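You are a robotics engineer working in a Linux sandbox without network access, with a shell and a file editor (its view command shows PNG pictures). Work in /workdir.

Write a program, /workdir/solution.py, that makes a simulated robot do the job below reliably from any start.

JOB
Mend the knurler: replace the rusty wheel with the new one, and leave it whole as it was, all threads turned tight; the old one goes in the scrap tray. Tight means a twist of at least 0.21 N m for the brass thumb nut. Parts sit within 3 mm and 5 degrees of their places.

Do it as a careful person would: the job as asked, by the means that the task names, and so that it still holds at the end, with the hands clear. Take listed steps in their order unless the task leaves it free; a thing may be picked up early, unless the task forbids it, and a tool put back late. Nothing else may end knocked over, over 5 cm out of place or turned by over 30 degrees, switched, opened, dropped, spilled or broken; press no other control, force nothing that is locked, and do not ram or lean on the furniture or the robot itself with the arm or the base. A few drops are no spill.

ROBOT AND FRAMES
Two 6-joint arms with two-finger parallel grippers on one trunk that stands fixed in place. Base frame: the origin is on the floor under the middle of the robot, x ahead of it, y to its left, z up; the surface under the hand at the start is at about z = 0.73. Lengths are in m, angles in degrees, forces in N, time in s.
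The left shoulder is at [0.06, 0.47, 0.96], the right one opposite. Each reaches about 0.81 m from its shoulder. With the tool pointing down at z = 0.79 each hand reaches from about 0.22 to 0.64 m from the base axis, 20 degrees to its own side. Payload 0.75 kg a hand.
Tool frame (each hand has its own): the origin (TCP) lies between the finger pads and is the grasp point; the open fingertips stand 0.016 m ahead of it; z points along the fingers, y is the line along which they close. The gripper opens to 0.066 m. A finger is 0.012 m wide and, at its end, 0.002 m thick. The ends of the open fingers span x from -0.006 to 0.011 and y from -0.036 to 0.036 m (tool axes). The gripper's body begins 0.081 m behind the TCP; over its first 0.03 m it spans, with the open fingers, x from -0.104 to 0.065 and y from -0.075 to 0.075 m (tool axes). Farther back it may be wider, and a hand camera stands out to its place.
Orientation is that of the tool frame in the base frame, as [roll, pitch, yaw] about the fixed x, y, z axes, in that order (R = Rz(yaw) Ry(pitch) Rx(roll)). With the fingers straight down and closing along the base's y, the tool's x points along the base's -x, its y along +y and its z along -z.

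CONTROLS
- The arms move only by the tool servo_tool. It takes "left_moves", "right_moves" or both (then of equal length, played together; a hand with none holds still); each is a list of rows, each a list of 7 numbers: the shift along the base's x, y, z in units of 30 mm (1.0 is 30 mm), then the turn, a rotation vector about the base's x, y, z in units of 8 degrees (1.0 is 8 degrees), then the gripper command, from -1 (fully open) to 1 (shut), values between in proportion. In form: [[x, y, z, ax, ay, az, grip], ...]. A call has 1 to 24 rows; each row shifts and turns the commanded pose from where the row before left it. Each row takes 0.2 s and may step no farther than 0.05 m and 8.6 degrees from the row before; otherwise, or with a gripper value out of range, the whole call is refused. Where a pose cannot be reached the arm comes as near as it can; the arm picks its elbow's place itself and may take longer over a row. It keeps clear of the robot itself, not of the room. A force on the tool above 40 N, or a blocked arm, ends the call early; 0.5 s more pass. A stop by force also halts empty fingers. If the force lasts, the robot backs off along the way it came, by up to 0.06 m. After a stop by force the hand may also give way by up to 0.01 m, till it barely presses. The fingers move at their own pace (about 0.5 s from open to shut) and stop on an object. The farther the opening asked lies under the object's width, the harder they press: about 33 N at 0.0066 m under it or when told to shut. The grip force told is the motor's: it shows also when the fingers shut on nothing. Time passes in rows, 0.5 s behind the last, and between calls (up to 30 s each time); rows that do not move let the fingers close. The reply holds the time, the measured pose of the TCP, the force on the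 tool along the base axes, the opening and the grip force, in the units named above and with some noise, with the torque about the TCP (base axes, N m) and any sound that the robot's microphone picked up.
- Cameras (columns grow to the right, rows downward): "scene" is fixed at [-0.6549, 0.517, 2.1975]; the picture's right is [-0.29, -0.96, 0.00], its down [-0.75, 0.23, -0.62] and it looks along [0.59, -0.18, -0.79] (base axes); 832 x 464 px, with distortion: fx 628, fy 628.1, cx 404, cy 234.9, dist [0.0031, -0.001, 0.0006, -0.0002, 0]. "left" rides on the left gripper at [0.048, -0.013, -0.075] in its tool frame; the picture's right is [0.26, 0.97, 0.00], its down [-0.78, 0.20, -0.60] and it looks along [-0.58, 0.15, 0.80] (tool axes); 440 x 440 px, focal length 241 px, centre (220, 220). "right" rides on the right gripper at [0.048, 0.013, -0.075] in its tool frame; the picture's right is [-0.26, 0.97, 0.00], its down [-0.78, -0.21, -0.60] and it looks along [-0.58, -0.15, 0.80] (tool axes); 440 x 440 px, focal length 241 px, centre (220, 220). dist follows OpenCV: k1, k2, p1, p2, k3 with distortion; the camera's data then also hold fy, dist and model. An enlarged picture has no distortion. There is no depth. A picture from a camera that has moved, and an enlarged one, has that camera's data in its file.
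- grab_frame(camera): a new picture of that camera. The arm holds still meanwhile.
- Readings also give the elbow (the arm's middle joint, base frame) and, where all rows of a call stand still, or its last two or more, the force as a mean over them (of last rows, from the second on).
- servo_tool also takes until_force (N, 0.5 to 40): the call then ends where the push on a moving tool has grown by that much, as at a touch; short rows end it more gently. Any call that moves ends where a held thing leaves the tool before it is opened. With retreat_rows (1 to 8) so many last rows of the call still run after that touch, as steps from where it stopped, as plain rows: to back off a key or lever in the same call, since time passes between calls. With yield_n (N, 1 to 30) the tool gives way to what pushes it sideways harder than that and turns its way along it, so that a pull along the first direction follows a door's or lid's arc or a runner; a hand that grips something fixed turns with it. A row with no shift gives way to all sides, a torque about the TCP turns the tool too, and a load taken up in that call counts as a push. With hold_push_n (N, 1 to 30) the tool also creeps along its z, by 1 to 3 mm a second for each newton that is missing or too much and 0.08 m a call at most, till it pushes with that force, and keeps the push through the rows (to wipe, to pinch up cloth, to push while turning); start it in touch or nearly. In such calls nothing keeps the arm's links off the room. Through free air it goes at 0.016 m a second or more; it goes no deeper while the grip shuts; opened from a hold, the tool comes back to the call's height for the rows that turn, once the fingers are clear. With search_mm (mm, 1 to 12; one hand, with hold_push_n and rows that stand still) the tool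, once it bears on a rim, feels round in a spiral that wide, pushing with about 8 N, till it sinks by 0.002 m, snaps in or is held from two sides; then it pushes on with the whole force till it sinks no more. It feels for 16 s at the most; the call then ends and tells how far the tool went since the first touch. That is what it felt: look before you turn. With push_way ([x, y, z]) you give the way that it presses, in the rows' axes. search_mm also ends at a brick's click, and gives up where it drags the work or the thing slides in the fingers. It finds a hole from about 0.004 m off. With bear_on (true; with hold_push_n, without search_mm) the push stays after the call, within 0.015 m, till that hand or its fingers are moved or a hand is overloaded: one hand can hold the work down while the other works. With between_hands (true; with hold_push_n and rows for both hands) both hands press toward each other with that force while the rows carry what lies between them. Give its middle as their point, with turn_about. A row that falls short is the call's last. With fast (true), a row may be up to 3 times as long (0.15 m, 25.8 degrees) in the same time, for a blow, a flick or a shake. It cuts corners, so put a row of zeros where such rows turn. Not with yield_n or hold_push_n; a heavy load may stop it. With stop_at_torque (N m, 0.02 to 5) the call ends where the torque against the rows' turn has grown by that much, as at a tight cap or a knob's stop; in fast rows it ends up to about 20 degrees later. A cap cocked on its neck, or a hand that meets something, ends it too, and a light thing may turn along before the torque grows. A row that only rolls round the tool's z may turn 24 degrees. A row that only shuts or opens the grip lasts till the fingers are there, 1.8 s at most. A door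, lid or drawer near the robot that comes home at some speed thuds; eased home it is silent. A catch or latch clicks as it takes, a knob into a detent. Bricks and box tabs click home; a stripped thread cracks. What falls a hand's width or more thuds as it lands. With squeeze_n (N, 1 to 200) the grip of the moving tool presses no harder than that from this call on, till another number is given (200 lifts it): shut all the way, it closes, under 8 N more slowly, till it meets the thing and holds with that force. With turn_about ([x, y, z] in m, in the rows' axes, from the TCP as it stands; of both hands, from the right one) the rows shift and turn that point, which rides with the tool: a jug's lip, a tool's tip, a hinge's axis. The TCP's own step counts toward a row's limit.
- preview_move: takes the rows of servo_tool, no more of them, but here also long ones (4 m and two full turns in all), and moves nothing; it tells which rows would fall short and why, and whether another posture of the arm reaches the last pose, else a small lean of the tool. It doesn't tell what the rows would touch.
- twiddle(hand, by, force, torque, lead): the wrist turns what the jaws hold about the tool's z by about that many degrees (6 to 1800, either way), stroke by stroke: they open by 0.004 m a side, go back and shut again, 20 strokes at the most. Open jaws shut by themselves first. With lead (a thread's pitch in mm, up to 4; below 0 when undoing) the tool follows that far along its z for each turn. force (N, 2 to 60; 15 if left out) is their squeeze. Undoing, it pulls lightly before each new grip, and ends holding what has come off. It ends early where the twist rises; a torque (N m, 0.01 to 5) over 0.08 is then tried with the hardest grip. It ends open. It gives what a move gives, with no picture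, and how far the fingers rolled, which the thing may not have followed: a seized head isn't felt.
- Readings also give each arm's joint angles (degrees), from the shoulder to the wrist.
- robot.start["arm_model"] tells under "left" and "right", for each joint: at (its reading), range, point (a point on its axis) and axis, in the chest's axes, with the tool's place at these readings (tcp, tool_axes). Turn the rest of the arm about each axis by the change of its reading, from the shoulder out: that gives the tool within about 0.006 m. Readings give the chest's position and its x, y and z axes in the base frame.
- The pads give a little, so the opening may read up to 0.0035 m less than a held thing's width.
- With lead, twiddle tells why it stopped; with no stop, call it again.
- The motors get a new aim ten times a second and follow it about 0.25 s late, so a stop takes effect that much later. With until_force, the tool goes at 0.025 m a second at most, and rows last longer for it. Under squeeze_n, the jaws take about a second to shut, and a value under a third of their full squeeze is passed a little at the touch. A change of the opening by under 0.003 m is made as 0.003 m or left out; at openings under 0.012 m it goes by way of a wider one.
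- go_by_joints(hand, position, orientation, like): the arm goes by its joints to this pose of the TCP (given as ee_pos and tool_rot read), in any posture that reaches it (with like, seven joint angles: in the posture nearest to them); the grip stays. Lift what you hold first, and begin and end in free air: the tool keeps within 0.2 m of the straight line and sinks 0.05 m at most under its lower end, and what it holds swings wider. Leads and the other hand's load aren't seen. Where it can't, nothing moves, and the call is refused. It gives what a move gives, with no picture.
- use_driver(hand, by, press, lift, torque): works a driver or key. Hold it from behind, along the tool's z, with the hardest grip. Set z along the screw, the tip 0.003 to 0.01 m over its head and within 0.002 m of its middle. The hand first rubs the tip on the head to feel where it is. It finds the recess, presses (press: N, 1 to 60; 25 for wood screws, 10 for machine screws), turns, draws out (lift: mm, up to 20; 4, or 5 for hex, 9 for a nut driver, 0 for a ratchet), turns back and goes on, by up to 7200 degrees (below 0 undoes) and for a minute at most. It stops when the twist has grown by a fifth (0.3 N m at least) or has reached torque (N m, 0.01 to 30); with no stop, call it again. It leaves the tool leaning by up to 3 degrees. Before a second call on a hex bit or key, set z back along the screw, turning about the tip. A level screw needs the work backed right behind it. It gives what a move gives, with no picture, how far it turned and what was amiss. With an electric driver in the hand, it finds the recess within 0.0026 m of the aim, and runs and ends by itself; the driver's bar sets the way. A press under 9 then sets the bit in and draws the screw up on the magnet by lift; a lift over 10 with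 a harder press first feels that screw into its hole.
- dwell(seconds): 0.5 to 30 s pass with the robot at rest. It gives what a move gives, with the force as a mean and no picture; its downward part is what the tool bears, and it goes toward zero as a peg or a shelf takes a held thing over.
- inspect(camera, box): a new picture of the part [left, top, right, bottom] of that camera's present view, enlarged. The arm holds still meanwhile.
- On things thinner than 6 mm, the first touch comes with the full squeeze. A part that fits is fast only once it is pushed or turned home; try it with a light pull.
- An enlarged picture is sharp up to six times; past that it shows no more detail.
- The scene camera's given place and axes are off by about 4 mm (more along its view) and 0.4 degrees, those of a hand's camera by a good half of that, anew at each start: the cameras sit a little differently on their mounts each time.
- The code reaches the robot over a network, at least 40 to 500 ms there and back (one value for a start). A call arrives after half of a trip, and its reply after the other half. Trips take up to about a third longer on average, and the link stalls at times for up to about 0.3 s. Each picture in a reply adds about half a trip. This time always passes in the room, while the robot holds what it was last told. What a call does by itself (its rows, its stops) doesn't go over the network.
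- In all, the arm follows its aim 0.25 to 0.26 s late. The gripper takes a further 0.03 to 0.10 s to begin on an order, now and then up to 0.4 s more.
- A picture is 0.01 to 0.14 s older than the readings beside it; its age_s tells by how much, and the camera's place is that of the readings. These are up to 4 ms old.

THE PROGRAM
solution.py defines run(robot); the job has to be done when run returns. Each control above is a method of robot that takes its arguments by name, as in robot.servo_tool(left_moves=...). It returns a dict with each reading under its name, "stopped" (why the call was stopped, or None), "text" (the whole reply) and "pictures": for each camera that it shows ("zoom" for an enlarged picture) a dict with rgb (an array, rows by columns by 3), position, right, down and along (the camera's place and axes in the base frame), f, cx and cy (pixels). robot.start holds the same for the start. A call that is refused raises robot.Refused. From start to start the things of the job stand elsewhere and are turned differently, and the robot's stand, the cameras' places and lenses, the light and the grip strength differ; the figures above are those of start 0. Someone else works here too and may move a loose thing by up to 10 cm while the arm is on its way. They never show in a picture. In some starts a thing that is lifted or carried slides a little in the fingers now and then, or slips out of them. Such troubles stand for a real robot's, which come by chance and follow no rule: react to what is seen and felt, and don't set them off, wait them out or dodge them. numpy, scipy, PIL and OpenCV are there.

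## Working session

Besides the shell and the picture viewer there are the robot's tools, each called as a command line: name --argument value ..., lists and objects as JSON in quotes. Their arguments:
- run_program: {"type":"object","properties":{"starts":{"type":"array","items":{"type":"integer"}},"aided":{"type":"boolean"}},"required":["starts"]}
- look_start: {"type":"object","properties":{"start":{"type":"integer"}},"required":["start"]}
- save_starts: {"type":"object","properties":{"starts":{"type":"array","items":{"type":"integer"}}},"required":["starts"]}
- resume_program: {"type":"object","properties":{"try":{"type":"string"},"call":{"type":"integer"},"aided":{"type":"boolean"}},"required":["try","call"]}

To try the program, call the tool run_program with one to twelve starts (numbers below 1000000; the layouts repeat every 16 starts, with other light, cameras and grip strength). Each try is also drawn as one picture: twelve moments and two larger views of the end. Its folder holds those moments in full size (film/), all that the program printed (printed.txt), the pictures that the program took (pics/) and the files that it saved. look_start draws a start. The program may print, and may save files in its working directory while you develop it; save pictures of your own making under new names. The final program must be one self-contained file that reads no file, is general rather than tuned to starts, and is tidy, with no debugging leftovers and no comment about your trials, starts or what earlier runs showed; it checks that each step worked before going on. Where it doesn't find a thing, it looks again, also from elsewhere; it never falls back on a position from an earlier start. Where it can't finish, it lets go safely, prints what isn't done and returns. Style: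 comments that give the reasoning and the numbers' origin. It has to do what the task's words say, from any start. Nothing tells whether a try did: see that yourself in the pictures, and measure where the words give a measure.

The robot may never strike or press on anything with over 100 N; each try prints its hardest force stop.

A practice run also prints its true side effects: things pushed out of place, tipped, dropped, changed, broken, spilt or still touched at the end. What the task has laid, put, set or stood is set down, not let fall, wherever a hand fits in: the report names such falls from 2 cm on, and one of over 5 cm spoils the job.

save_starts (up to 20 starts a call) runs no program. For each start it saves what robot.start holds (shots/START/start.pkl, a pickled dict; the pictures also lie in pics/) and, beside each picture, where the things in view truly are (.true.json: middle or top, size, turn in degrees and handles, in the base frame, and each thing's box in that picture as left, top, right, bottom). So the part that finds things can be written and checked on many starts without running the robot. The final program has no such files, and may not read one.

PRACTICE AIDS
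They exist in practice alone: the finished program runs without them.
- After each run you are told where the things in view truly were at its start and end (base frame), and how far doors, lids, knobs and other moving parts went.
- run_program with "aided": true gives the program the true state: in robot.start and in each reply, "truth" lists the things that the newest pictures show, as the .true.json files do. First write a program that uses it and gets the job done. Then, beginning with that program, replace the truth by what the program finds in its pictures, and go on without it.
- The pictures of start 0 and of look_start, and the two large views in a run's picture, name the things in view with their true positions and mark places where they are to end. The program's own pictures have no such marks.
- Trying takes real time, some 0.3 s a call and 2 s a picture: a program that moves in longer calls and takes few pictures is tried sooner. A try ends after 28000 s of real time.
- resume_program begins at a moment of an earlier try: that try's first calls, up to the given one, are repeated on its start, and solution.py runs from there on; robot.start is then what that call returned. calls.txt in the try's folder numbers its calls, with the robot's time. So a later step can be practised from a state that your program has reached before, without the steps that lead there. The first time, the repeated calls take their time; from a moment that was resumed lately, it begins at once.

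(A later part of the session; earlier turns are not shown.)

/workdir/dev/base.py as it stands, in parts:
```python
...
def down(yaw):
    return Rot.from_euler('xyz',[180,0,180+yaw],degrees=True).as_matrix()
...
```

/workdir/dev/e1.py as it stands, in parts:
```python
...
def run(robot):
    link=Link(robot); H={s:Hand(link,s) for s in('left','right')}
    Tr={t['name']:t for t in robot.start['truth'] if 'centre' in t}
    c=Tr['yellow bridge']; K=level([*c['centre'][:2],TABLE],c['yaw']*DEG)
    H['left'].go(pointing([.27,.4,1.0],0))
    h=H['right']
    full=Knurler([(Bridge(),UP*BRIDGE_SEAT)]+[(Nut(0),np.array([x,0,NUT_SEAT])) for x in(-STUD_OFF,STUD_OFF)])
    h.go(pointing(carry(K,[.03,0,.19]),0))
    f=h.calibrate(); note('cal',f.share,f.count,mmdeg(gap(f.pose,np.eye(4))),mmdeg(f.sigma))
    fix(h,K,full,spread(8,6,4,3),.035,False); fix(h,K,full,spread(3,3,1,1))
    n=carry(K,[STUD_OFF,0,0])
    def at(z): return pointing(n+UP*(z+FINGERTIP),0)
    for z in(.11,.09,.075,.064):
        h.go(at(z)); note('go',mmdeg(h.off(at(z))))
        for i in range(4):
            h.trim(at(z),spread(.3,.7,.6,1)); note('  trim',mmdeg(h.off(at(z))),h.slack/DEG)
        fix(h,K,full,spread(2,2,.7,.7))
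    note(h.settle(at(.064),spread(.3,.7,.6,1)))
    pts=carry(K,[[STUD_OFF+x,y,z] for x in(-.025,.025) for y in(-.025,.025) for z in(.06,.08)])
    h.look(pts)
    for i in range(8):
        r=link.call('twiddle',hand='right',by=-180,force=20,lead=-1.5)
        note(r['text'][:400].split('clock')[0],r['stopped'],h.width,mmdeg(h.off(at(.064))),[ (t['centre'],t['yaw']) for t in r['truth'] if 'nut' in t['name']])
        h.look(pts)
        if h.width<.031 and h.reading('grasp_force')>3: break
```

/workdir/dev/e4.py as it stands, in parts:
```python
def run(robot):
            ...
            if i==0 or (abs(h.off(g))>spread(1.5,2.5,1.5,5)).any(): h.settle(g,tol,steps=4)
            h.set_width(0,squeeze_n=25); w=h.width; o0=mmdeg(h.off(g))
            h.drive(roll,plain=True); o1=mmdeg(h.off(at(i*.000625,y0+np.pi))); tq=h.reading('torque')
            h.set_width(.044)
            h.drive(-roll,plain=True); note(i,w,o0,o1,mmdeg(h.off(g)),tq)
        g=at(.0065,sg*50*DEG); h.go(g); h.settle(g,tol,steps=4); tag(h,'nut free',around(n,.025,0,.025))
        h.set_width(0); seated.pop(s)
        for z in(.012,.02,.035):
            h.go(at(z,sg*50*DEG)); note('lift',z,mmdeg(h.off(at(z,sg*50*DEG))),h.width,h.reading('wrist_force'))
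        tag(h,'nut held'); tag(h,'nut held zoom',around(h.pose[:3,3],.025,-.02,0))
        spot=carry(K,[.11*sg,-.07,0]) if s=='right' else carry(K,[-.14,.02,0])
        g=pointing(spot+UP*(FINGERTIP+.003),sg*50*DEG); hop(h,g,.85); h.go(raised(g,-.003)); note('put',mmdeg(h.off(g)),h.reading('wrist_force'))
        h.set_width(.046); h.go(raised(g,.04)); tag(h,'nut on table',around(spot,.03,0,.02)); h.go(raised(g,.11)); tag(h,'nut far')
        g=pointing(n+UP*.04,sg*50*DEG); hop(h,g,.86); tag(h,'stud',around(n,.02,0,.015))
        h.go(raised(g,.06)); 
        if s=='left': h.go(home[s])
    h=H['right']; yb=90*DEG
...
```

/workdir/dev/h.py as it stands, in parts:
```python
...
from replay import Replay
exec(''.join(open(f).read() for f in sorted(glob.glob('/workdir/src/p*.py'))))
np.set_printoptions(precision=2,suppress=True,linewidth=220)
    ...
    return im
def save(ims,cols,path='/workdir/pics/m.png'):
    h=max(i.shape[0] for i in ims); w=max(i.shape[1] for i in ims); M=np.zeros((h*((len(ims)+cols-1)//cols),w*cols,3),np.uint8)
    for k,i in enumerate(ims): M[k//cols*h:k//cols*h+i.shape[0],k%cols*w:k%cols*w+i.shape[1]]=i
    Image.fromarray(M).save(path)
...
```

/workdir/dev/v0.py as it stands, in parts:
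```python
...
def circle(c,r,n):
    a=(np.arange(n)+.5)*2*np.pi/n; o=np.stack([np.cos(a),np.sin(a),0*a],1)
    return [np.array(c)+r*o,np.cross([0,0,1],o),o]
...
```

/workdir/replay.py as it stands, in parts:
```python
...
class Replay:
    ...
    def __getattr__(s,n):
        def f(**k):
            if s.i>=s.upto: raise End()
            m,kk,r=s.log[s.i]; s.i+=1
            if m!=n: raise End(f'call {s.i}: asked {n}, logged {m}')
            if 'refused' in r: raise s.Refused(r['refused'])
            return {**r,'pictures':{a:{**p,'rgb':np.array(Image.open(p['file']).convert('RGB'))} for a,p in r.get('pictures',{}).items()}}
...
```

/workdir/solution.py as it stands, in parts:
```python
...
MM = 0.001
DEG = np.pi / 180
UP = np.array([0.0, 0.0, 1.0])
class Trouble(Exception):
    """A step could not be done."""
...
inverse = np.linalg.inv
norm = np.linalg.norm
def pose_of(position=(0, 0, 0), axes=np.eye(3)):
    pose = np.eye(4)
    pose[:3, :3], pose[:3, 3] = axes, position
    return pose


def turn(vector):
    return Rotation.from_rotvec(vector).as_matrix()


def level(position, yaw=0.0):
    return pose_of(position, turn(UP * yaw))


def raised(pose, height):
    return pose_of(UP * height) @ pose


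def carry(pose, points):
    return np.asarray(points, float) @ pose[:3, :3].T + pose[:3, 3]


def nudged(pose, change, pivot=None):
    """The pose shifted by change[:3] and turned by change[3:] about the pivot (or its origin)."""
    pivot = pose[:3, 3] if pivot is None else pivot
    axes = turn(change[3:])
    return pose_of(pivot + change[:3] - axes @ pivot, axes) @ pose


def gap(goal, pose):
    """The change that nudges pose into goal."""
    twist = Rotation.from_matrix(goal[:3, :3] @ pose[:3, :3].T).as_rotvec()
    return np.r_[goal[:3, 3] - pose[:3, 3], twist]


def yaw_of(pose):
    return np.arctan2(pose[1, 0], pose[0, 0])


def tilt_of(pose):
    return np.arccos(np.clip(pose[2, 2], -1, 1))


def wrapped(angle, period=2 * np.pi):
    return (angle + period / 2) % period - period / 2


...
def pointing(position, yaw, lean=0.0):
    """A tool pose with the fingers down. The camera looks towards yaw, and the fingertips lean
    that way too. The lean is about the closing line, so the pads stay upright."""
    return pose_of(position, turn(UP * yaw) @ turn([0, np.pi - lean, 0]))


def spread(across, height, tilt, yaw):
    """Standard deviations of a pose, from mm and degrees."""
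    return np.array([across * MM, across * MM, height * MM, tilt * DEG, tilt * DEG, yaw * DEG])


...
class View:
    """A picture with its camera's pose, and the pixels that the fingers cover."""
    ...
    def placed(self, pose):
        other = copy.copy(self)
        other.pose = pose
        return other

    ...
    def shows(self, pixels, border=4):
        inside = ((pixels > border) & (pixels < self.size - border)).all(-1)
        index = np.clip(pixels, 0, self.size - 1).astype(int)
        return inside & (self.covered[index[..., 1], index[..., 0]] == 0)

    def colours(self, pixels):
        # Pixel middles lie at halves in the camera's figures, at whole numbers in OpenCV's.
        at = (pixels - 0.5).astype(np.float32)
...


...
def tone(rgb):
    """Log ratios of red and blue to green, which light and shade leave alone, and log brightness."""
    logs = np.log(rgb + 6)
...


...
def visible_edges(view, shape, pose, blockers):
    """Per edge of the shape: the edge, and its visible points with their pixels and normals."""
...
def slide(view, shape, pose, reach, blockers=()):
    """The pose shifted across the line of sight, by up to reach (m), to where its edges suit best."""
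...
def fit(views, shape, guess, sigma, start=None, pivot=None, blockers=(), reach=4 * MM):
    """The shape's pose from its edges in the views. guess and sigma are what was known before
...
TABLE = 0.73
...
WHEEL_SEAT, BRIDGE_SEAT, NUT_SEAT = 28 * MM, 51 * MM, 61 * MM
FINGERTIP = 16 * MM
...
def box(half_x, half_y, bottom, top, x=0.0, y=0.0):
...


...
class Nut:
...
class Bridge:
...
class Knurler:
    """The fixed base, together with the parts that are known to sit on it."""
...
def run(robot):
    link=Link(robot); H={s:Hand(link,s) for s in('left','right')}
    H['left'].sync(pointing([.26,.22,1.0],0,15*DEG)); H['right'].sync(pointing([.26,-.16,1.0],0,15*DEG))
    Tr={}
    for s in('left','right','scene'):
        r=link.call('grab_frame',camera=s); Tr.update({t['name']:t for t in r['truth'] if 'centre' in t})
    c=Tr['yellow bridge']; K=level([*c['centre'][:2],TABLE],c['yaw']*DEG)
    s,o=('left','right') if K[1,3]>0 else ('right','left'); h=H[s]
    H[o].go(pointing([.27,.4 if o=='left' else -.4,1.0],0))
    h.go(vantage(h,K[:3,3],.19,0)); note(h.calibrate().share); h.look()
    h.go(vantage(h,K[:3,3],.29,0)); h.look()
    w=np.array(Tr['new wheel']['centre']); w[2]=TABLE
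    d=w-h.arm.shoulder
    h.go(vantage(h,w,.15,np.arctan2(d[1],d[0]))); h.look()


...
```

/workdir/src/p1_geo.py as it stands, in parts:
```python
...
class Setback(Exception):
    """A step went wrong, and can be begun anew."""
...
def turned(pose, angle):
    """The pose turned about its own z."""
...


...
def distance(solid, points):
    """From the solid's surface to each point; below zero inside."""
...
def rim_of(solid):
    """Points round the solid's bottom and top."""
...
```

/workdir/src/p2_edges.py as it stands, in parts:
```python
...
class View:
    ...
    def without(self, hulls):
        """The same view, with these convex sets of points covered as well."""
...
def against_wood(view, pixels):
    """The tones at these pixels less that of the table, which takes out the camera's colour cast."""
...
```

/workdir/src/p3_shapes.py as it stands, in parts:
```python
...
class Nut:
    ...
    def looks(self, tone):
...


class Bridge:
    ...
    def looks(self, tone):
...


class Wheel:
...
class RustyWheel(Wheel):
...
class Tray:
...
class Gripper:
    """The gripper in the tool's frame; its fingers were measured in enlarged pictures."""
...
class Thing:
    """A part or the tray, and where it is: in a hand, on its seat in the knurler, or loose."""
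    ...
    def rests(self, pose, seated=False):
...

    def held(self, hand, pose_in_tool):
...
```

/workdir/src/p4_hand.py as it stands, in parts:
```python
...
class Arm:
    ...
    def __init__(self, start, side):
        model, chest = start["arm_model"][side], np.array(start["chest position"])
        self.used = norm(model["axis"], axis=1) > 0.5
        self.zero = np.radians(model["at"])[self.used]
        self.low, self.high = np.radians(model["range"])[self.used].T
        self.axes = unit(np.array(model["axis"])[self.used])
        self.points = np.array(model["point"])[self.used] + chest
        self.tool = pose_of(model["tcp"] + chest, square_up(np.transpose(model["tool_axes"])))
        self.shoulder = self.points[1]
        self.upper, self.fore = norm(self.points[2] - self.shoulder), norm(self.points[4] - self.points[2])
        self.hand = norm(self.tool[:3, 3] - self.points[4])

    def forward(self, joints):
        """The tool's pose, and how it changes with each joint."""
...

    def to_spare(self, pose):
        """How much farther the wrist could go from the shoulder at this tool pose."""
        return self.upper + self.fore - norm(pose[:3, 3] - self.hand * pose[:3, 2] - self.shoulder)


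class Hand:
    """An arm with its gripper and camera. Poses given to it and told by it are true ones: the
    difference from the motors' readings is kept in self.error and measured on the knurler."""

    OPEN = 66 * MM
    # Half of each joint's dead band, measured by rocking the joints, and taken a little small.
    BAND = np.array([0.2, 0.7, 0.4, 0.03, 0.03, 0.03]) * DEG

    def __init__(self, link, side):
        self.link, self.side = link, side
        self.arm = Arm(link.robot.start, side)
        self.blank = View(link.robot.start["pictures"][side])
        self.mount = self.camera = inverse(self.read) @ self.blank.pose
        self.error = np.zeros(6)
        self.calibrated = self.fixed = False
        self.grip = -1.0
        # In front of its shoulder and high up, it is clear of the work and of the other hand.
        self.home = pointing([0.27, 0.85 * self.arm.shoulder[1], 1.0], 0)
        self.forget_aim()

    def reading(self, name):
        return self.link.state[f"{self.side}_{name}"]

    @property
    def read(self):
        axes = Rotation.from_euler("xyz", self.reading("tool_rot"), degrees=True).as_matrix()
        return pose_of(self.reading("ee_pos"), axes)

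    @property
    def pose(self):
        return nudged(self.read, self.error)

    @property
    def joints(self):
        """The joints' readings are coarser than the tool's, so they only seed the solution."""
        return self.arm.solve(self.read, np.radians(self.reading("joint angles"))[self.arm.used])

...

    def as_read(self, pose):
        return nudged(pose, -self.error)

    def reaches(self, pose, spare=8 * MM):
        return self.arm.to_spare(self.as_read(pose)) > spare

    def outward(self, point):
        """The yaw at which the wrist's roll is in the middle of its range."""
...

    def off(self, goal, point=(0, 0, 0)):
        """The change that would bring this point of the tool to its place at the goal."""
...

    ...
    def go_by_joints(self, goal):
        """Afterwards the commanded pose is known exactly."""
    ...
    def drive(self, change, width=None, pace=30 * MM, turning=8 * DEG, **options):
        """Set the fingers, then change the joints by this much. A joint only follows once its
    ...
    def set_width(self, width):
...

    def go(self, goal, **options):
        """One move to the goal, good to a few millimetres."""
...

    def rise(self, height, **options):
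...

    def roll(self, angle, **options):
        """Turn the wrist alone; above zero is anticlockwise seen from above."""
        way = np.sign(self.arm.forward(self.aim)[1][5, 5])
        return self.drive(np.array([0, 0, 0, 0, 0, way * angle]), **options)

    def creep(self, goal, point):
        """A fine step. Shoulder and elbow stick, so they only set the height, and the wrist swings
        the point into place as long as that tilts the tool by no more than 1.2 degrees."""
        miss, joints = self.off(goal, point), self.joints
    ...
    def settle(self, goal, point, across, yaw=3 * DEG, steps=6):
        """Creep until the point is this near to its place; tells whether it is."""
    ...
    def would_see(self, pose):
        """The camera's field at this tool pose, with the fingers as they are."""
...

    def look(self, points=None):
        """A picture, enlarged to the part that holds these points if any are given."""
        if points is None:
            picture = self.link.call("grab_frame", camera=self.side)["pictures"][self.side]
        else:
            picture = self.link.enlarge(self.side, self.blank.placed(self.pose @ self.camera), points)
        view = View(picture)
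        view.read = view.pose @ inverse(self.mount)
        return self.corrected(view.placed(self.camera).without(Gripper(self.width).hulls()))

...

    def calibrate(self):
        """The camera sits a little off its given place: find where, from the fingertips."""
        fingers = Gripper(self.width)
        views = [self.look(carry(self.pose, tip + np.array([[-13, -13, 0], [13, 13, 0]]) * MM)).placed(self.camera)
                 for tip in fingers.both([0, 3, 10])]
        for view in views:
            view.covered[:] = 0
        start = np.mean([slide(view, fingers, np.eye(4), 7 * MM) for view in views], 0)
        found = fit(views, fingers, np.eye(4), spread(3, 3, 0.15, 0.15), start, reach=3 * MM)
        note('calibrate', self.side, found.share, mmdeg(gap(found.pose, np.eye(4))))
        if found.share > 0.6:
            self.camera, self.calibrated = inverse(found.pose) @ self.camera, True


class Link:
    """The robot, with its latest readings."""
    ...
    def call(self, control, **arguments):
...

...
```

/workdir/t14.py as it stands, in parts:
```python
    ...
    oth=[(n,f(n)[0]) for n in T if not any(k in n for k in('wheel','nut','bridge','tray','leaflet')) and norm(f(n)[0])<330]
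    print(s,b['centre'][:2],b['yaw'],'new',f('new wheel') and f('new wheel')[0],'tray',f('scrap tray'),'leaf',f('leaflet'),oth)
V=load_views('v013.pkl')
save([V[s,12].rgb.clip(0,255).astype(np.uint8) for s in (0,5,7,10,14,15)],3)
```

```bash
cd /workdir && python3 - <<'E'
p=open('src/p4_hand.py').read()
p=p.replace('''    def reaches(self, pose, spare=8 * MM):
        return self.arm.to_spare(self.as_read(pose)) > spare
''','''    def to_spare(self, pose, shifts=0):
        """How much farther the wrist could go from the shoulder at this pose, or at shifts from it."""
        arm, pose = self.arm, self.as_read(pose)
        return arm.reach - norm(pose[:3, 3] + shifts - arm.hand * pose[:3, 2] - arm.shoulder, axis=-1)
''')
a=p.index('    def to_spare(self, pose):'); b=p.index('class Hand:')
p=p[:a].rstrip()+'\n\n\n'+p[b:]
p=p.replace("        self.upper, self.fore = norm(self.points[2] - self.shoulder), norm(self.points[4] - self.points[2])\n","        self.reach = norm(self.points[2] - self.shoulder) + norm(self.points[4] - self.points[2])\n")
p=p.replace('''    def roll(self, angle, **options):
        """Turn the wrist alone; above zero is anticlockwise seen from above."""
        way = np.sign(self.arm.forward(self.aim)[1][5, 5])
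        return self.drive(np.array([0, 0, 0, 0, 0, way * angle]), **options)
''','''    def roll(self, angle, **options):
        """Turn the wrist alone, in the long rows that a pure roll may have."""
        change = np.array([0, 0, 0, 0, 0, self.roll_sign * angle])
        try:
            return self.drive(change, **{"turning": 22 * DEG, **options})
        except self.link.robot.Refused:
            return self.drive(change, **{**options, "turning": 8 * DEG})
''')
p=p.replace('''    def as_read(self, pose):''','''    @property
    def rolled(self):
        """The wrist's roll from the middle of its range, anticlockwise seen from above."""
        return self.roll_sign * self.joints[5]

    def as_read(self, pose):''')
p=p.replace('''        self.error = np.zeros(6)
''','''        self.roll_sign = np.sign(self.arm.axes[5] @ -self.arm.tool[:3, 2])
        self.error = np.zeros(6)
''')
p=p.replace("        view.read = view.pose @ inverse(self.mount)\n","        view.hand, view.read = self, view.pose @ inverse(self.mount)\n")
p=p.replace('''    def calibrate(self):''','''    def learn(self, view):
        """Take the error from a view whose true pose is known."""
        self.error, self.fixed = gap(view.pose @ inverse(self.camera), view.read), True

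    def calibrate(self):''')
open('src/p4_hand.py','w').write(p)
E
cat > src/p5_bench.py <<'E'


# ---------------------------------------------------------------- what is where

# The part of the table that the hands can reach, in cells.
CELL = 2 * MM
GRID = np.stack(np.meshgrid(np.arange(0.1, 0.8, CELL), np.arange(-0.6, 0.6, CELL), TABLE, indexing="ij"), -1)[:, :, 0]


def cells_of(points):
    index = np.clip(np.round((points - GRID[0, 0])[..., :2] / CELL), 0, np.array(GRID.shape[:2]) - 1).astype(int)
    return index[..., 0], index[..., 1]


def depth_in(region):
    """How deep each cell lies inside the region."""
    return cv2.distanceTransform(region.astype(np.uint8), cv2.DIST_L2, 5) * CELL


def likely_places(view, shape, base):
    """Level poses, base over the table, where a patch of the shape's colour and outline shows."""
    pixels = view.pixels(GRID + UP * (base + shape.height))
    suits = (shape.looks(against_wood(view, pixels)) * view.shows(pixels)).astype(np.float32)
    span = np.arange(-45, 46) * CELL
    patch = np.stack(np.meshgrid(span, span, shape.height / 2, indexing="ij"), -1)[:, :, 0]
    yaws, scores = [0.0] if shape.body.round else np.arange(-90, 90, 6) * DEG, []
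    for yaw in yaws:
        outside = distance(shape.body, patch @ turn(UP * yaw))
        face, border = outside < -2 * MM, abs(outside - 6 * MM) < 3 * MM
        scores.append(cv2.filter2D(suits, -1, face / face.sum() - border / border.sum()))
    scores, best = np.max(scores, 0), np.argmax(scores, 0)
    for _ in range(3):
        cell = np.unravel_index(scores.argmax(), scores.shape)
        if scores[cell] < 0.3:
            return
        yield level(GRID[cell] + UP * base, yaws[best[cell]])
        scores[norm(GRID - GRID[cell], axis=-1) < 2 * shape.body.half[0]] = 0


class Bench:
    """The knurler, the things round it and the bare table between them."""

    def __init__(self):
        self.nuts = [Thing("a thumb nut", Nut(), (x, 0, NUT_SEAT)) for x in STUDS]
        self.bridge = Thing("the bridge", Bridge(), UP * BRIDGE_SEAT)
        self.old = Thing("the rusty wheel", RustyWheel(), UP * WHEEL_SEAT)
        self.new = Thing("the new wheel", Wheel(), UP * WHEEL_SEAT)
        self.tray = Thing("the scrap tray", Tray())
        self.things = [*self.nuts, self.bridge, self.old, self.new, self.tray]
        self.frame = None
        # Per cell: 1 bare wood, -1 something else, 0 not seen.
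        self.ground = np.zeros(GRID.shape[:2], np.int8)
        self.bare = self.clutter = np.zeros(GRID.shape[:2])

    def seat_of(self, thing):
        return self.frame @ pose_of(thing.seat)

    def knurler(self, but=None):
        return Knurler((thing.shape, thing.seat) for thing in self.things if thing.seated and thing is not but)

    def loose(self, but=None):
        return [(thing.shape, thing.pose) for thing in self.things
                if thing.place is not None and not thing.seated and thing is not but]

    def all_but(self, thing=None):
        return [(self.knurler(thing), self.frame), *self.loose(thing)]

    def corners(self):
        return carry(self.frame, rim_of(box(0.1, 0.045, 0, 0.08)))

    # -- the knurler as the yardstick

    def set_frame(self, frame):
        """Put the whole knurler here."""
        self.frame = frame
        for thing in (*self.nuts, self.bridge, self.old):
            thing.rests(self.seat_of(thing), seated=True)

    def discover(self, view):
        """Find the knurler by its bridge. The leaflet shows it too, but those edges do not fit."""
        for place in likely_places(view, self.bridge.shape, BRIDGE_SEAT):
            self.set_frame(raised(place, -BRIDGE_SEAT))
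            if self.fix(view, rough=True):
                self.anchor([view])
                return True
        return False

    def fix(self, view, rough=False):
        """The knurler is fixed and level, so where it seems to be tells the hand's error. Puts the
        view and its hand right, and tells whether that worked. A rough fix allows for the 2 to 6
        degrees by which a hand is off before its first one."""
        shape, blockers = self.knurler(), self.loose()
        tool = (view.pose @ inverse(view.hand.camera))[:3, 3]
        if rough:
            starts = [slide(view, shape, turned(self.frame, yaw * DEG), 45 * MM, blockers) for yaw in (-6, 0, 6)]
            doubt, reach = spread(20, 8, 4, 6), 7 * MM
        else:
            starts, doubt, reach = [self.frame], spread(2, 1.5, 0.5, 0.5), 4 * MM
        found = max((fit([view], shape, self.frame, doubt, start, tool, blockers, reach) for start in starts),
                    key=lambda found: found.count)
        good = found.share > 0.45 and found.count > 50
        if good:
            view.pose = self.frame @ inverse(found.pose) @ view.pose
            view.hand.learn(view)
        note('fix', view.hand.side, rough, good, found.share, found.count, 'err', mmdeg(view.hand.error), 'sig', mmdeg(found.sigma))
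        return good

    def anchor(self, views):
        """Shift and turn the knurler's frame so that the hands' errors in these views are least."""
        true = [view.pose @ inverse(view.hand.camera) for view in views]
        read = [view.read for view in views]
        here, there = (np.array([complex(*pose[:2, 3]) for pose in poses]) for poses in (true, read))
        yaws = np.array([gap(*pair)[5] for pair in zip(read, true)])
        # Readings are off by about 3 mm and 3 degrees: that weighs the places against the yaws.
        yaw = np.angle((there - there.mean()) @ np.conj(here - here.mean()) / (3 * MM) ** 2
                       + np.exp(1j * yaws).sum() / (3 * DEG) ** 2)
        shift = there.mean() - here.mean() * np.exp(1j * yaw)
        change = level([shift.real, shift.imag, 0], yaw)
        self.set_frame(change @ self.frame)
        for view in views:
            view.pose = change @ view.pose
            view.hand.learn(view)
        note('anchor', self.frame[:2, 3] / MM, yaw_of(self.frame) / DEG, [mmdeg(view.hand.error) for view in views])

    # -- the things

    def match(self, view, thing, guess, reach, doubt):
        """The thing's pose from its edges near the guess, or None if they do not show there."""
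        shape, blockers = thing.shape, self.all_but(thing)
        found = fit([view], shape, guess, doubt, slide(view, shape, guess, reach, blockers), None, blockers, 3 * MM)
        note('match', thing.name, found.share, found.count, mmdeg(gap(found.pose, guess)), 'sig', mmdeg(found.sigma))
        return found.pose if found.share > 0.5 and found.count > 30 else None

    def find(self, view, thing, bases=(0.0,)):
        """Seek the thing anywhere in the view, lying at one of these heights."""
        shape = thing.shape
        twins = [carry(other.pose, rim_of(shape.body)) for other in self.things
                 if other is not thing and other.place is not None and type(other.shape) is type(shape)]
        view = view.without(twins)
        for base in bases:
            for place in likely_places(view, shape, base):
                pose = self.match(view, thing, place, 6 * MM, spread(10, 2, 1, 6))
                if pose is not None:
                    # Of a long thing's two like ends, keep the one that was nearer.
                    about = thing.place is not None and abs(gap(pose, thing.pose)[5]) > np.pi / 2
                    thing.rests(turned(pose, np.pi * about))
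                    return True
        return False

    def close_up(self, hand, thing, margin):
        body = thing.shape.body
        return hand.look(carry(thing.pose, rim_of(body._replace(half=body.half + [margin, margin, 0]))))

    def check(self, hand, thing, doubt=spread(8, 2, 0.7, 6)):
        """Look whether the thing is about where it is thought to be, and note just where."""
        pose = self.match(self.close_up(hand, thing, 15 * MM), thing, thing.pose, 15 * MM, doubt)
        if pose is not None:
            thing.rests(pose)
        return pose is not None

    def check_held(self, thing):
        """Measure how the thing lies in the fingers. They centre it and square it to themselves, but
        it can slide along the pads and swivel between them."""
        hand, shape = thing.hand, thing.shape
        view = self.close_up(hand, thing, 6 * MM).placed(hand.camera)
        doubt = np.r_[np.array([3, 0.4, 2]) * MM, np.array([0.5, 3, 0.5]) * DEG]
        found = fit([view], shape, thing.place, doubt, slide(view, shape, thing.place, 6 * MM),
                    np.array([0, 0, 10 * MM]), reach=2 * MM)
        note('held', thing.name, found.share, found.count, mmdeg(gap(found.pose, thing.place)), 'sig', mmdeg(found.sigma), 'at', found.pose[:3, 3] / MM)
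        if found.share > 0.4:
            thing.held(hand, found.pose)

    # -- the room between them

    def chart(self, view):
        """Note which cells the view shows as bare wood."""
        solids = [(solid, self.frame) for solid in self.knurler().solids]
        solids += [(shape.body, pose) for shape, pose in self.loose()]
        view = view.without(carry(pose, rim_of(solid._replace(half=solid.half + 3 * MM))) for solid, pose in solids)
        pixels = view.pixels(GRID)
        seen = against_wood(view, pixels)
        # Shade may darken the wood a good deal; cardboard has its colour but is lighter.
        wood = (abs(seen.red) < 0.1) & (abs(seen.blue) < 0.11) & (seen.light > -1) & (seen.light < 0.45)
        wood = cv2.medianBlur(wood.astype(np.uint8), 5)
        shown = view.shows(pixels) & (norm(GRID - view.pose[:3, 3], axis=-1) < 0.6)
        self.ground[shown] = np.where(wood, 1, -1)[shown]
        self.bare = depth_in(self.ground == 1)
        # An unseen cell is taken to be like the nearest seen one.
        cluttered = depth_in(self.ground != -1) < depth_in(self.ground != 1)
        self.clutter = depth_in(cluttered) - depth_in(~cluttered)

    def gaps(self, points, but=None):
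        """For each known solid, how near each set of points comes to it."""
        gaps = [distance(solid, carry(inverse(pose), points)) for shape, pose in self.all_but(but)
                for solid in shape.solids]
        return np.min(gaps + [distance(DECK, points)], -1)

    def gap_to_clutter(self, points):
        """Whatever else stands there is taken to rise from its foot as the leaflet does, at 54 degrees."""
        return ((points[..., 2] - TABLE) * np.cos(54 * DEG) - self.clutter[cells_of(points)] * np.sin(54 * DEG)).min(-1)
E
cat > src/p6_plan.py <<'E'


# ---------------------------------------------------------------- which hand, and how

# The tool's height between places: what it holds then passes 20 mm over the thumb nuts.
TRAVEL = TABLE + 0.12
# The tool leans outward where it could not reach upright.
LEANS = np.array([0, 3, 6, 9, 12, 16, 20, 24]) * DEG
# The fingers open 7 mm a side round a part.
OPENING = 14 * MM

# The thing's pose in the tool, and its poses (turned as is handiest) where it is taken and put.
Leg = namedtuple("Leg", "cost hand grasp take put")


def grasp_of(shape, lean):
    """The shape's pose in the tool's frame. The pads' last 12 mm hold it."""
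    height = shape.low + 6 * MM * np.cos(lean) + 4 * MM * np.sin(lean)
    return inverse(pointing(UP * height, 0, lean) @ pose_of([-shape.pad, 0, 6 * MM - FINGERTIP]))


def at_travel(pose):
    return raised(pose, TRAVEL - pose[2, 3])


def least_spare(hand, pose):
    return min(hand.to_spare(pose), hand.to_spare(at_travel(pose)))


class Planner:
    def __init__(self, bench, hands):
        self.bench, self.hands = bench, hands

    def stances(self, thing, place, grasp, hands):
        """The thing's poses at this place that are all the same to it, and what each costs each hand."""
        yaws = np.arange(0, 360, 15) * DEG if thing.shape.body.round else [yaw_of(place)]
        poses = [level(place[:3, 3], yaw) for yaw in yaws]
        tools = [pose @ inverse(grasp) for pose in poses]
        outline = Gripper(thing.shape.width + OPENING).outline()
        points = np.array([carry(tool, outline) for tool in tools])
        gaps = self.bench.gaps(points, thing)
        # 12 mm of room is ample. Known solids rule a stance out; guessed clutter only counts against it.
        tight = np.clip(12 * MM - np.vstack([gaps, self.bench.gap_to_clutter(points)]), 0, 30 * MM)
        cramped = ((tight / (4 * MM)) ** 2).sum(0) + np.where(gaps.min(0) < -1 * MM, np.inf, 0)
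        costs = []
        for hand in hands:
            spare = np.array([least_spare(hand, tool) for tool in tools])
            roll = np.array([abs(wrapped(yaw_of(tool) + np.pi - hand.outward(tool[:3, 3]))) for tool in tools])
            # Once the thing is held there is no better choice left, so less reach in hand will do.
            able = (spare > (8 if thing.hand is None else 3) * MM) & (roll < 160 * DEG)
            costs.append(np.where(able, cramped + np.exp(-spare / (40 * MM)) + 0.3 * roll, np.inf))
        return poses, costs

    def leg(self, thing, places):
        """The best way for one hand to take the thing to one of the places, or None."""
        shape, best = thing.shape, Leg(np.inf, None, None, None, None)
        if thing.hand is not None:
            hands, grasps = [thing.hand], [(0.0, thing.place)]
        else:
            ends = [0.0] if shape.body.round else [0.0, np.pi]
            hands, grasps = self.hands, [(lean, turned(grasp_of(shape, lean), end)) for lean in LEANS for end in ends]
        for lean, grasp in grasps:
            takes, taking = self.stances(thing, thing.pose, grasp, hands) if thing.hand is None else ([None], [[0.0]])
            for place in places:
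                puts, putting = self.stances(thing, place, grasp, hands)
                for hand, take, put in zip(hands, taking, putting):
                    cost = lean / (4 * DEG) + min(take) + min(put)
                    if cost < best.cost:
                        best = Leg(cost, hand, grasp, takes[np.argmin(take)], puts[np.argmin(put)])
            if best.cost < lean / (4 * DEG):
                break
        return best if best.hand is not None else None

    def room_at(self, thing, middles, yaw):
        """How much bare table there is round the thing if it lies at each of these points."""
        feet = np.vstack([rim_of(thing.shape.body)[:16], np.zeros(3)]) @ turn(UP * yaw).T + middles[:, None]
        return np.minimum(self.bench.bare[cells_of(feet)].min(1), self.bench.gaps(feet, thing).min(0))

    def spots(self, thing, hands):
        """A few places on the bare table: roomy, near the thing, and within reach of all these hands."""
        bench = self.bench
        middles = GRID[::5, ::5][bench.bare[::5, ::5] > 20 * MM]
        worth = -0.1 * norm((middles - thing.pose[:3, 3])[:, :2], axis=1)
        # Within 90 mm of the deck the gripper's body would be in the way.
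        worth -= np.maximum(90 * MM - distance(DECK, middles), 0)
        for hand in hands:
            worth -= np.maximum(20 * MM - hand.to_spare(pointing(UP * (TRAVEL - TABLE), 0), middles), 0)
        yaws = [0.0] if thing.shape.body.round else yaw_of(bench.frame) + np.arange(-90, 91, 30) * DEG
        rooms = np.array([self.room_at(thing, middles, yaw) for yaw in yaws]).reshape(len(yaws), -1)
        worth = np.where(rooms > 12 * MM, worth + np.minimum(rooms, 35 * MM), -np.inf)
        places = []
        while len(places) < 3 and np.isfinite(worth).any():
            way, spot = np.unravel_index(worth.argmax(), worth.shape)
            places.append(level(middles[spot], yaws[way]))
            worth[:, norm(middles - middles[spot], axis=1) < 25 * MM] = -np.inf
        return places

    def nearest_hand(self, point):
        return max(self.hands, key=lambda hand: hand.to_spare(pointing(point, 0)))

    def at_stud(self, nut):
        """The hand, and its pose in the middle of a stroke, for turning this nut on its seat."""
        seat = self.bench.seat_of(nut)[:3, 3]
        hand = self.nearest_hand(seat)
        for lean in LEANS:
            pose = level(seat, hand.outward(seat)) @ inverse(grasp_of(nut.shape, lean))
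            if least_spare(hand, pose) > 8 * MM:
                return hand, pose, lean
        raise Trouble("a thumb nut is out of reach")

    def vantage(self, hand, point, yaw, away):
        """A pose from which the point shows clear of the fingers, 15 degrees ahead of the camera."""
        back = pose_of([np.tan(15 * DEG) * (away + 75 * MM) - 48 * MM, 0, -away])
        poses = [pointing(point, yaw, lean * DEG) @ back for lean in range(0, 16, 5)]
        poses += [pointing(point, hand.outward(point), lean * DEG) @ back for lean in range(10, 46, 5)]
        return next((pose for pose in poses if hand.to_spare(pose) > 20 * MM), None)
E
cat > src/p7_job.py <<'E'


# ---------------------------------------------------------------- the job

class Job:
    def __init__(self, robot):
        link = Link(robot)
        self.hands = [Hand(link, side) for side in ("left", "right")]
        self.hand = self.hands[0]
        self.bench = Bench()
        self.planner = Planner(self.bench, self.hands)

    # -- getting about

    def travel(self, hand, goal, **options):
        """Up, across at a height that clears everything on the table, and down."""
        miss = hand.off(goal)
        if norm(miss[:2]) > 15 * MM or norm(miss[3:]) > 20 * DEG:
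            if hand.pose[2, 3] < TRAVEL - 8 * MM:
                hand.go(at_travel(hand.pose))
            if goal[2, 3] < TRAVEL - 8 * MM:
                hand.go(at_travel(goal), **options)
        hand.go(goal, **options)

    def use(self, hand):
        """Only one hand at a time fits over the work."""
        if hand is not self.hand and norm(self.hand.off(self.hand.home)[:3]) > 30 * MM:
            self.travel(self.hand, self.hand.home, pace=45 * MM)
        self.hand = hand

    # -- looking

    def overview(self, point, yaw, hand=None, away=0.31):
        """A whole picture from high over this point, or None if the hand cannot get there."""
        hand = hand or self.planner.nearest_hand(point)
        pose = self.planner.vantage(hand, point, yaw, away)
        if pose is None:
            return None
        self.use(hand)
        self.travel(hand, pose, pace=45 * MM)
        if not hand.calibrated:
            hand.calibrate()
        return hand.look()

    def ahead(self):
        """The yaw that looks across the knurler, away from the robot."""
        return wrapped(yaw_of(self.bench.frame) + np.pi / 2, np.pi)

    def survey(self):
        """Find the knurler, the new wheel, the tray and the bare table."""
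        bench = self.bench
        for x, y in ((0.42, 0.1), (0.42, -0.12), (0.34, 0.28), (0.34, -0.28), (0.32, 0.0), (0.54, 0.1), (0.54, -0.1)):
            view = self.overview(np.array([x, y, TABLE]), 0)
            if view and bench.discover(view):
                break
        else:
            raise Trouble("the knurler was not found")
        views = [view]
        ends = [carry(bench.frame, [x, 0, 0]) for x in (-0.11, 0.11)]
        for end in sorted(ends, key=lambda end: self.planner.nearest_hand(end) is not self.hand):
            view = self.overview(end, self.ahead())
            if view and bench.fix(view, rough=True):
                views.append(view)
        bench.anchor(views)
        for thing in (bench.new, bench.tray):
            if not any(bench.find(view, thing) for view in views[::-1]):
                self.search(thing)
            note('found', thing.name, thing.pose[:3, 3] / MM, yaw_of(thing.pose) / DEG)
        for view in views:
            bench.chart(view)

    def search(self, thing, bases=(0.0,)):
        """Seek a thing from several sides, first where it was last."""
        bench = self.bench
        middle = bench.frame[:3, 3] if thing.place is None else np.r_[thing.pose[:2, 3], TABLE]
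        carrier = self.hand if any(other.hand for other in bench.things) else None
        for along, across in ((0, 0), (0.07, 0), (-0.1, 0), (0, 0.14), (0, -0.14), (-0.1, 0.2), (-0.1, -0.2)):
            view = self.overview(carry(level(middle, self.ahead()), [along, across, 0]), self.ahead(), carrier)
            if view:
                bench.fix(view, rough=True)
                if view.hand.fixed and bench.find(view, thing, bases):
                    bench.chart(view)
                    return
        raise Trouble(f"{thing.name} was not found")

    def introduce(self, hand):
        """Measure a hand's error from well above the knurler."""
        for away, aside in ((0.22, 0), (0.3, 30 * DEG), (0.3, -30 * DEG)):
            view = self.overview(self.bench.frame[:3, 3], self.ahead() + aside, hand, away)
            if view and self.bench.fix(view, rough=True):
                return
        raise Trouble(f"the {hand.side} hand's camera did not make out the knurler")

    def take_bearings(self, hand, goal, **options):
        """The hand's error changes with its posture, so measure it near the goal: from the spot
        round about where the fingers and their load hide least of the knurler."""
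        bench = self.bench

        def worth(pose):
            load = [(thing.shape, pose @ thing.place) for thing in bench.things if thing.hand]
            edges = visible_edges(hand.would_see(pose), bench.knurler(), bench.frame, load)
            seen = sum(np.sqrt(edge.weight * len(points)) for edge, points, _, _ in edges)
            return seen - norm(gap(pose, goal)[:2]) / (8 * MM) - 100 * (hand.to_spare(pose) < 4 * MM)

        shifts = [pose_of([x * MM, y * MM, 0]) for x in (-35, 0, 35) for y in (-35, 0, 35)]
        pose = max((at_travel(goal @ shift) for shift in shifts), key=worth)
        self.use(hand)
        for _ in range(2):
            self.travel(hand, pose, **options)
            view = hand.look(bench.corners())
            if bench.fix(view) or bench.fix(view, rough=True):
                return
            self.introduce(hand)
        raise Trouble("the knurler could not be made out from near")

    # -- taking and laying

    def holds(self, hand, thing):
        """The pads give, so the opening may read 3.5 mm less than the thing is wide."""
        return -3.5 * MM < hand.width - thing.shape.width < 2.5 * MM

    def on_pegs(self, thing):
        return thing.seat is not None and norm(gap(thing.pose, self.bench.seat_of(thing))[:2]) < 4 * MM

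    def pick(self, thing, leg):
        hand, shape, take = leg.hand, thing.shape, leg.take
        opening = shape.width + OPENING
        if self.on_pegs(thing):
            self.take_bearings(hand, take @ inverse(leg.grasp), width=opening)
        else:
            self.use(hand)
            self.travel(hand, raised(take @ inverse(leg.grasp), shape.height + 20 * MM), width=opening)
            expected = thing.pose
            if not self.bench.check(hand, thing):
                raise Setback(f"{thing.name} is no longer where it was")
            moved = gap(thing.pose, expected)
            take = level(thing.pose[:3, 3], yaw_of(take) + moved[5] * (not shape.body.round))
        goal = take @ inverse(leg.grasp)
        self.travel(hand, raised(goal, 7 * MM))
        hand.settle(goal, leg.grasp[:3, 3], 1.2 * MM, yaw=(5 if shape.body.round else 1) * DEG, steps=4)
        actual = inverse(hand.pose) @ take
        hand.set_width(0)
        note('grip', thing.name, hand.side, hand.width, mmdeg(gap(actual, leg.grasp)), hand.reading('grasp_force'))
        if not self.holds(hand, thing):
            raise Setback(f"the fingers missed {thing.name}")
        thing.held(hand, nudged(leg.grasp, gap(actual, leg.grasp) * [1, 0, 1, 0, 1, 0]))
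        hand.go(at_travel(hand.pose), pace=10 * MM)
        note('lifted', hand.width, mmdeg(hand.off(at_travel(goal))), hand.reading('wrist_force'))
        if not self.holds(hand, thing):
            raise Setback(f"{thing.name} did not come along")

    def let_go(self, thing, pose):
        hand = thing.hand
        thing.rests(pose)
        hand.set_width(thing.shape.width + OPENING)
        hand.go(at_travel(hand.pose), pace=15 * MM)

    def set_down(self, thing, place):
        """Lower the thing 3 mm past where it should touch; the soft arm takes that up."""
        hand = thing.hand
        self.bench.check_held(thing)
        goal = place @ inverse(thing.place)
        self.travel(hand, raised(goal, 10 * MM))
        hand.go(raised(goal, -3 * MM), pace=6 * MM)
        miss = gap(thing.pose, place)
        note('down', thing.name, mmdeg(miss), hand.reading('wrist_force'))
        if miss[2] > 5 * MM:
            raise Setback(f"something is under {thing.name}")
        self.let_go(thing, nudged(place, miss * [1, 1, 0, 0, 0, 1]))

    def park(self, thing, place):
        hand, bench = thing.hand, self.bench
        self.travel(hand, at_travel(place @ inverse(thing.place)))
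        bench.chart(hand.look())
        if self.planner.room_at(thing, place[None, :3, 3], yaw_of(place))[0] < 6 * MM:
            raise Setback("the spot is no longer free")
        self.set_down(thing, place)

    def scrap(self, thing, place):
        hand, tray = thing.hand, self.bench.tray
        self.travel(hand, at_travel(place @ inverse(thing.place)))
        expected = tray.pose
        if not self.bench.check(hand, tray):
            self.search(tray)
        if norm(gap(tray.pose, expected)[:2]) > 15 * MM:
            raise Setback("the tray has been moved")
        self.set_down(thing, nudged(place, gap(tray.pose, expected) * [1, 1, 0, 0, 0, 1]))

    def line_up(self, thing, place, aside):
        """Bring the part just over its pegs; gives the tool's pose at which it meets them."""
        hand, shape = thing.hand, thing.shape
        entry = raised(place, shape.entry - thing.seat[2]) @ pose_of([*aside, 0])
        self.take_bearings(hand, entry @ inverse(thing.place))
        self.bench.check_held(thing)
        goal = entry @ inverse(thing.place)
        self.travel(hand, raised(goal, 12 * MM))
        ok = hand.settle(raised(goal, 3 * MM), thing.place[:3, 3], 0.6 * MM, yaw=(5 if shape.body.round else 0.4) * DEG, steps=8)
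        note('lined', ok, mmdeg(gap(thing.pose, entry)))
        return goal

    def mount(self, thing, place):
        """Slip a wheel or the bridge over its pegs."""
        hand, point = thing.hand, thing.place[:3, 3]
        for aside in np.array([[0, 0], [0, 0], [1.3, 0], [-1.3, 0], [0, 1.3], [0, -1.3]]) * MM:
            goal = self.line_up(thing, place, aside)
            hand.creep(raised(goal, -8 * MM), point)
            note('peck', mmdeg(hand.off(goal, point)), hand.reading('wrist_force'))
            if hand.off(goal, point)[2] > 4 * MM:
                break
            hand.go(at_travel(hand.pose))
        else:
            raise Setback(f"{thing.name} did not find its pegs")
        for _ in range(6):
            above = gap(thing.pose, place)[2]
            hand.rise(-min(above + 3 * MM, 14 * MM), pace=5 * MM)
            note('sink', mmdeg(gap(thing.pose, place)), hand.reading('wrist_force'))
            if gap(thing.pose, place)[2] < 1.2 * MM:
                break
        else:
            raise Setback(f"{thing.name} jammed")
        self.let_go(thing, place)
        self.confirm(thing)

    def confirm(self, thing):
        """See that the part sits in its place."""
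        bench, hand = self.bench, self.hand
        self.take_bearings(hand, hand.pose)
        seat = bench.seat_of(thing)
        seen = bench.check(hand, thing, spread(1, 3, 2, 2))
        if not seen or norm(gap(thing.pose, seat)[:3]) > 2.5 * MM or tilt_of(thing.pose) > 3 * DEG:
            raise Setback(f"{thing.name} does not sit in its place")
        thing.rests(seat, seated=True)

    def bring(self, thing, places, lay):
        """Take the thing to one of places() and lay it there. Where no one hand reaches both ends,
        it changes hands on the table."""
        planner = self.planner
        for _ in range(8):
            try:
                leg, finish = planner.leg(thing, places()), lay
                if leg is None:
                    leg, finish = planner.leg(thing, planner.spots(thing, self.hands)), None
                if leg is None:
                    raise Trouble(f"there is no way to move {thing.name}")
                note('leg', thing.name, leg.hand.side, leg.cost, 'lean', tilt_of(leg.grasp @ pointing((0, 0, 0), 0)) / DEG, finish is not None, 'take', None if leg.take is None else yaw_of(leg.take) / DEG, 'put', carry(inverse(self.bench.frame), leg.put[:3, 3]) / MM, yaw_of(leg.put) / DEG)
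                if not leg.hand.fixed:
                    self.introduce(leg.hand)
                    continue
                if thing.hand is None:
                    self.pick(thing, leg)
                (finish or self.park)(thing, leg.put)
                if finish:
                    return
            except Setback as setback:
                print(f"Trying again: {setback}")
                note('SETBACK', setback)
                self.recover(thing)
        raise Trouble(f"{thing.name} could not be put in its place")

    def recover(self, thing):
        hand = self.hand
        if thing.hand is None or not self.holds(hand, thing):
            thing.rests(thing.pose)
            hand.set_width(thing.shape.width + OPENING)
        if hand.pose[2, 3] < TRAVEL:
            hand.go(at_travel(hand.pose))
        if thing.hand is None:
            self.search(thing, (0.0, 14 * MM, thing.seat[2]))

    def set_aside(self, thing):
        hands = lambda: [thing.hand or self.planner.nearest_hand(thing.pose[:3, 3])]
        self.bring(thing, lambda: self.planner.spots(thing, hands()), self.park)

    # -- the thumb nuts

    def grip_nut(self, nut, hand, middle, start):
        """Open, roll the wrist to start and bring it round the nut again."""
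        hand.roll(start - hand.rolled, width=nut.shape.width + OPENING)
        goal = turned(middle, -start)
        before = mmdeg(hand.off(goal))
        miss = hand.off(goal)
        if norm(miss[:2]) > 1.5 * MM or abs(miss[2]) > 2 * MM:
            hand.settle(goal, (0, 0, 0), 1 * MM, yaw=np.pi, steps=3)
        note('regrip', before, mmdeg(hand.off(goal)))

    def go_to_stud(self, nut, height):
        """Go round the nut, which is this high over its seat. Gives the hand, its pose for the seated
        nut in the middle of a stroke, and half a stroke."""
        hand = self.planner.nearest_hand(nut.pose[:3, 3])
        if not hand.fixed:
            self.introduce(hand)
        hand, middle, lean = self.planner.at_stud(nut)
        self.take_bearings(hand, middle, width=nut.shape.width + OPENING)
        self.travel(hand, raised(middle, height + 7 * MM))
        return hand, middle, 160 * DEG if lean <= 3 * DEG else 60 * DEG

    def unscrew(self, nut):
        hand, middle, half = self.go_to_stud(nut, 0)
        turns = 0.0
        while turns < THREAD / PITCH + 0.5:
            self.grip_nut(nut, hand, raised(middle, min(turns * PITCH, THREAD)), -half)
            hand.roll(2 * half, width=0)
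            note('stroke', hand.width, hand.rolled / DEG, hand.reading('torque'))
            turns += half / np.pi
        hand.roll(-hand.rolled, width=nut.shape.width + OPENING)
        nut.rests(raised(self.bench.seat_of(nut), THREAD))
        self.bench.check(hand, nut, spread(1, 3, 2, 2))
        nut.rests(raised(self.bench.seat_of(nut), THREAD))

    def start_nut(self, nut, place):
        hand, point = nut.hand, nut.place[:3, 3]
        goal = self.line_up(nut, place, (0, 0))
        hand.creep(raised(goal, -4 * MM), point)
        note('on stud', mmdeg(hand.off(goal, point)), hand.reading('wrist_force'))
        hand.roll(-160 * DEG - hand.rolled)
        note('started', mmdeg(gap(nut.pose, place)), hand.reading('wrist_force'), hand.link.state['text'][-200:])
        nut.rests(raised(self.bench.seat_of(nut), THREAD))
        hand.set_width(nut.shape.width + OPENING)
        self.bench.check(hand, nut, spread(1, 3, 2, 2))

    def tighten(self, nut):
        hand, middle, lean = self.planner.at_stud(nut)
        half = 160 * DEG
        for k in range(4):
            self.grip_nut(nut, hand, raised(middle, THREAD - (k + 1) * PITCH), half)
            hand.roll(-2 * half, width=0)
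            note('stroke', hand.width, hand.rolled / DEG, hand.reading('torque'))
            hand.set_width(nut.shape.width + OPENING)
            nut.rests(raised(self.bench.seat_of(nut), THREAD))
            self.bench.check(hand, nut, spread(1, 3, 2, 2))
        for k in range(3):
            self.grip_nut(nut, hand, middle, half)
            hand.set_width(0)
            while hand.rolled > -half:
                hand.roll(-10 * DEG)
                note('step', hand.rolled / DEG, hand.aim[5] / DEG, hand.width, hand.reading('torque'))
                if abs(hand.reading('torque')[2]) > 0.45:
                    break
            else:
                continue
            break
        hand.set_width(nut.shape.width + OPENING)
        hand.go(at_travel(hand.pose))
        nut.rests(self.bench.seat_of(nut))
        self.confirm(nut)

    def mend(self):
        bench = self.bench
        for hand in self.hands:
            hand.go_by_joints(hand.home)
        self.survey()
        nuts = sorted(bench.nuts, key=lambda nut: self.planner.nearest_hand(nut.pose[:3, 3]) is not self.hand)
        for nut in nuts:
            self.unscrew(nut)
            self.set_aside(nut)
        self.set_aside(bench.bridge)
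        self.bring(bench.old, lambda: [raised(bench.tray.pose, Tray.floor)], self.scrap)
        for part in (bench.new, bench.bridge):
            self.bring(part, lambda: [bench.seat_of(part)], self.mount)
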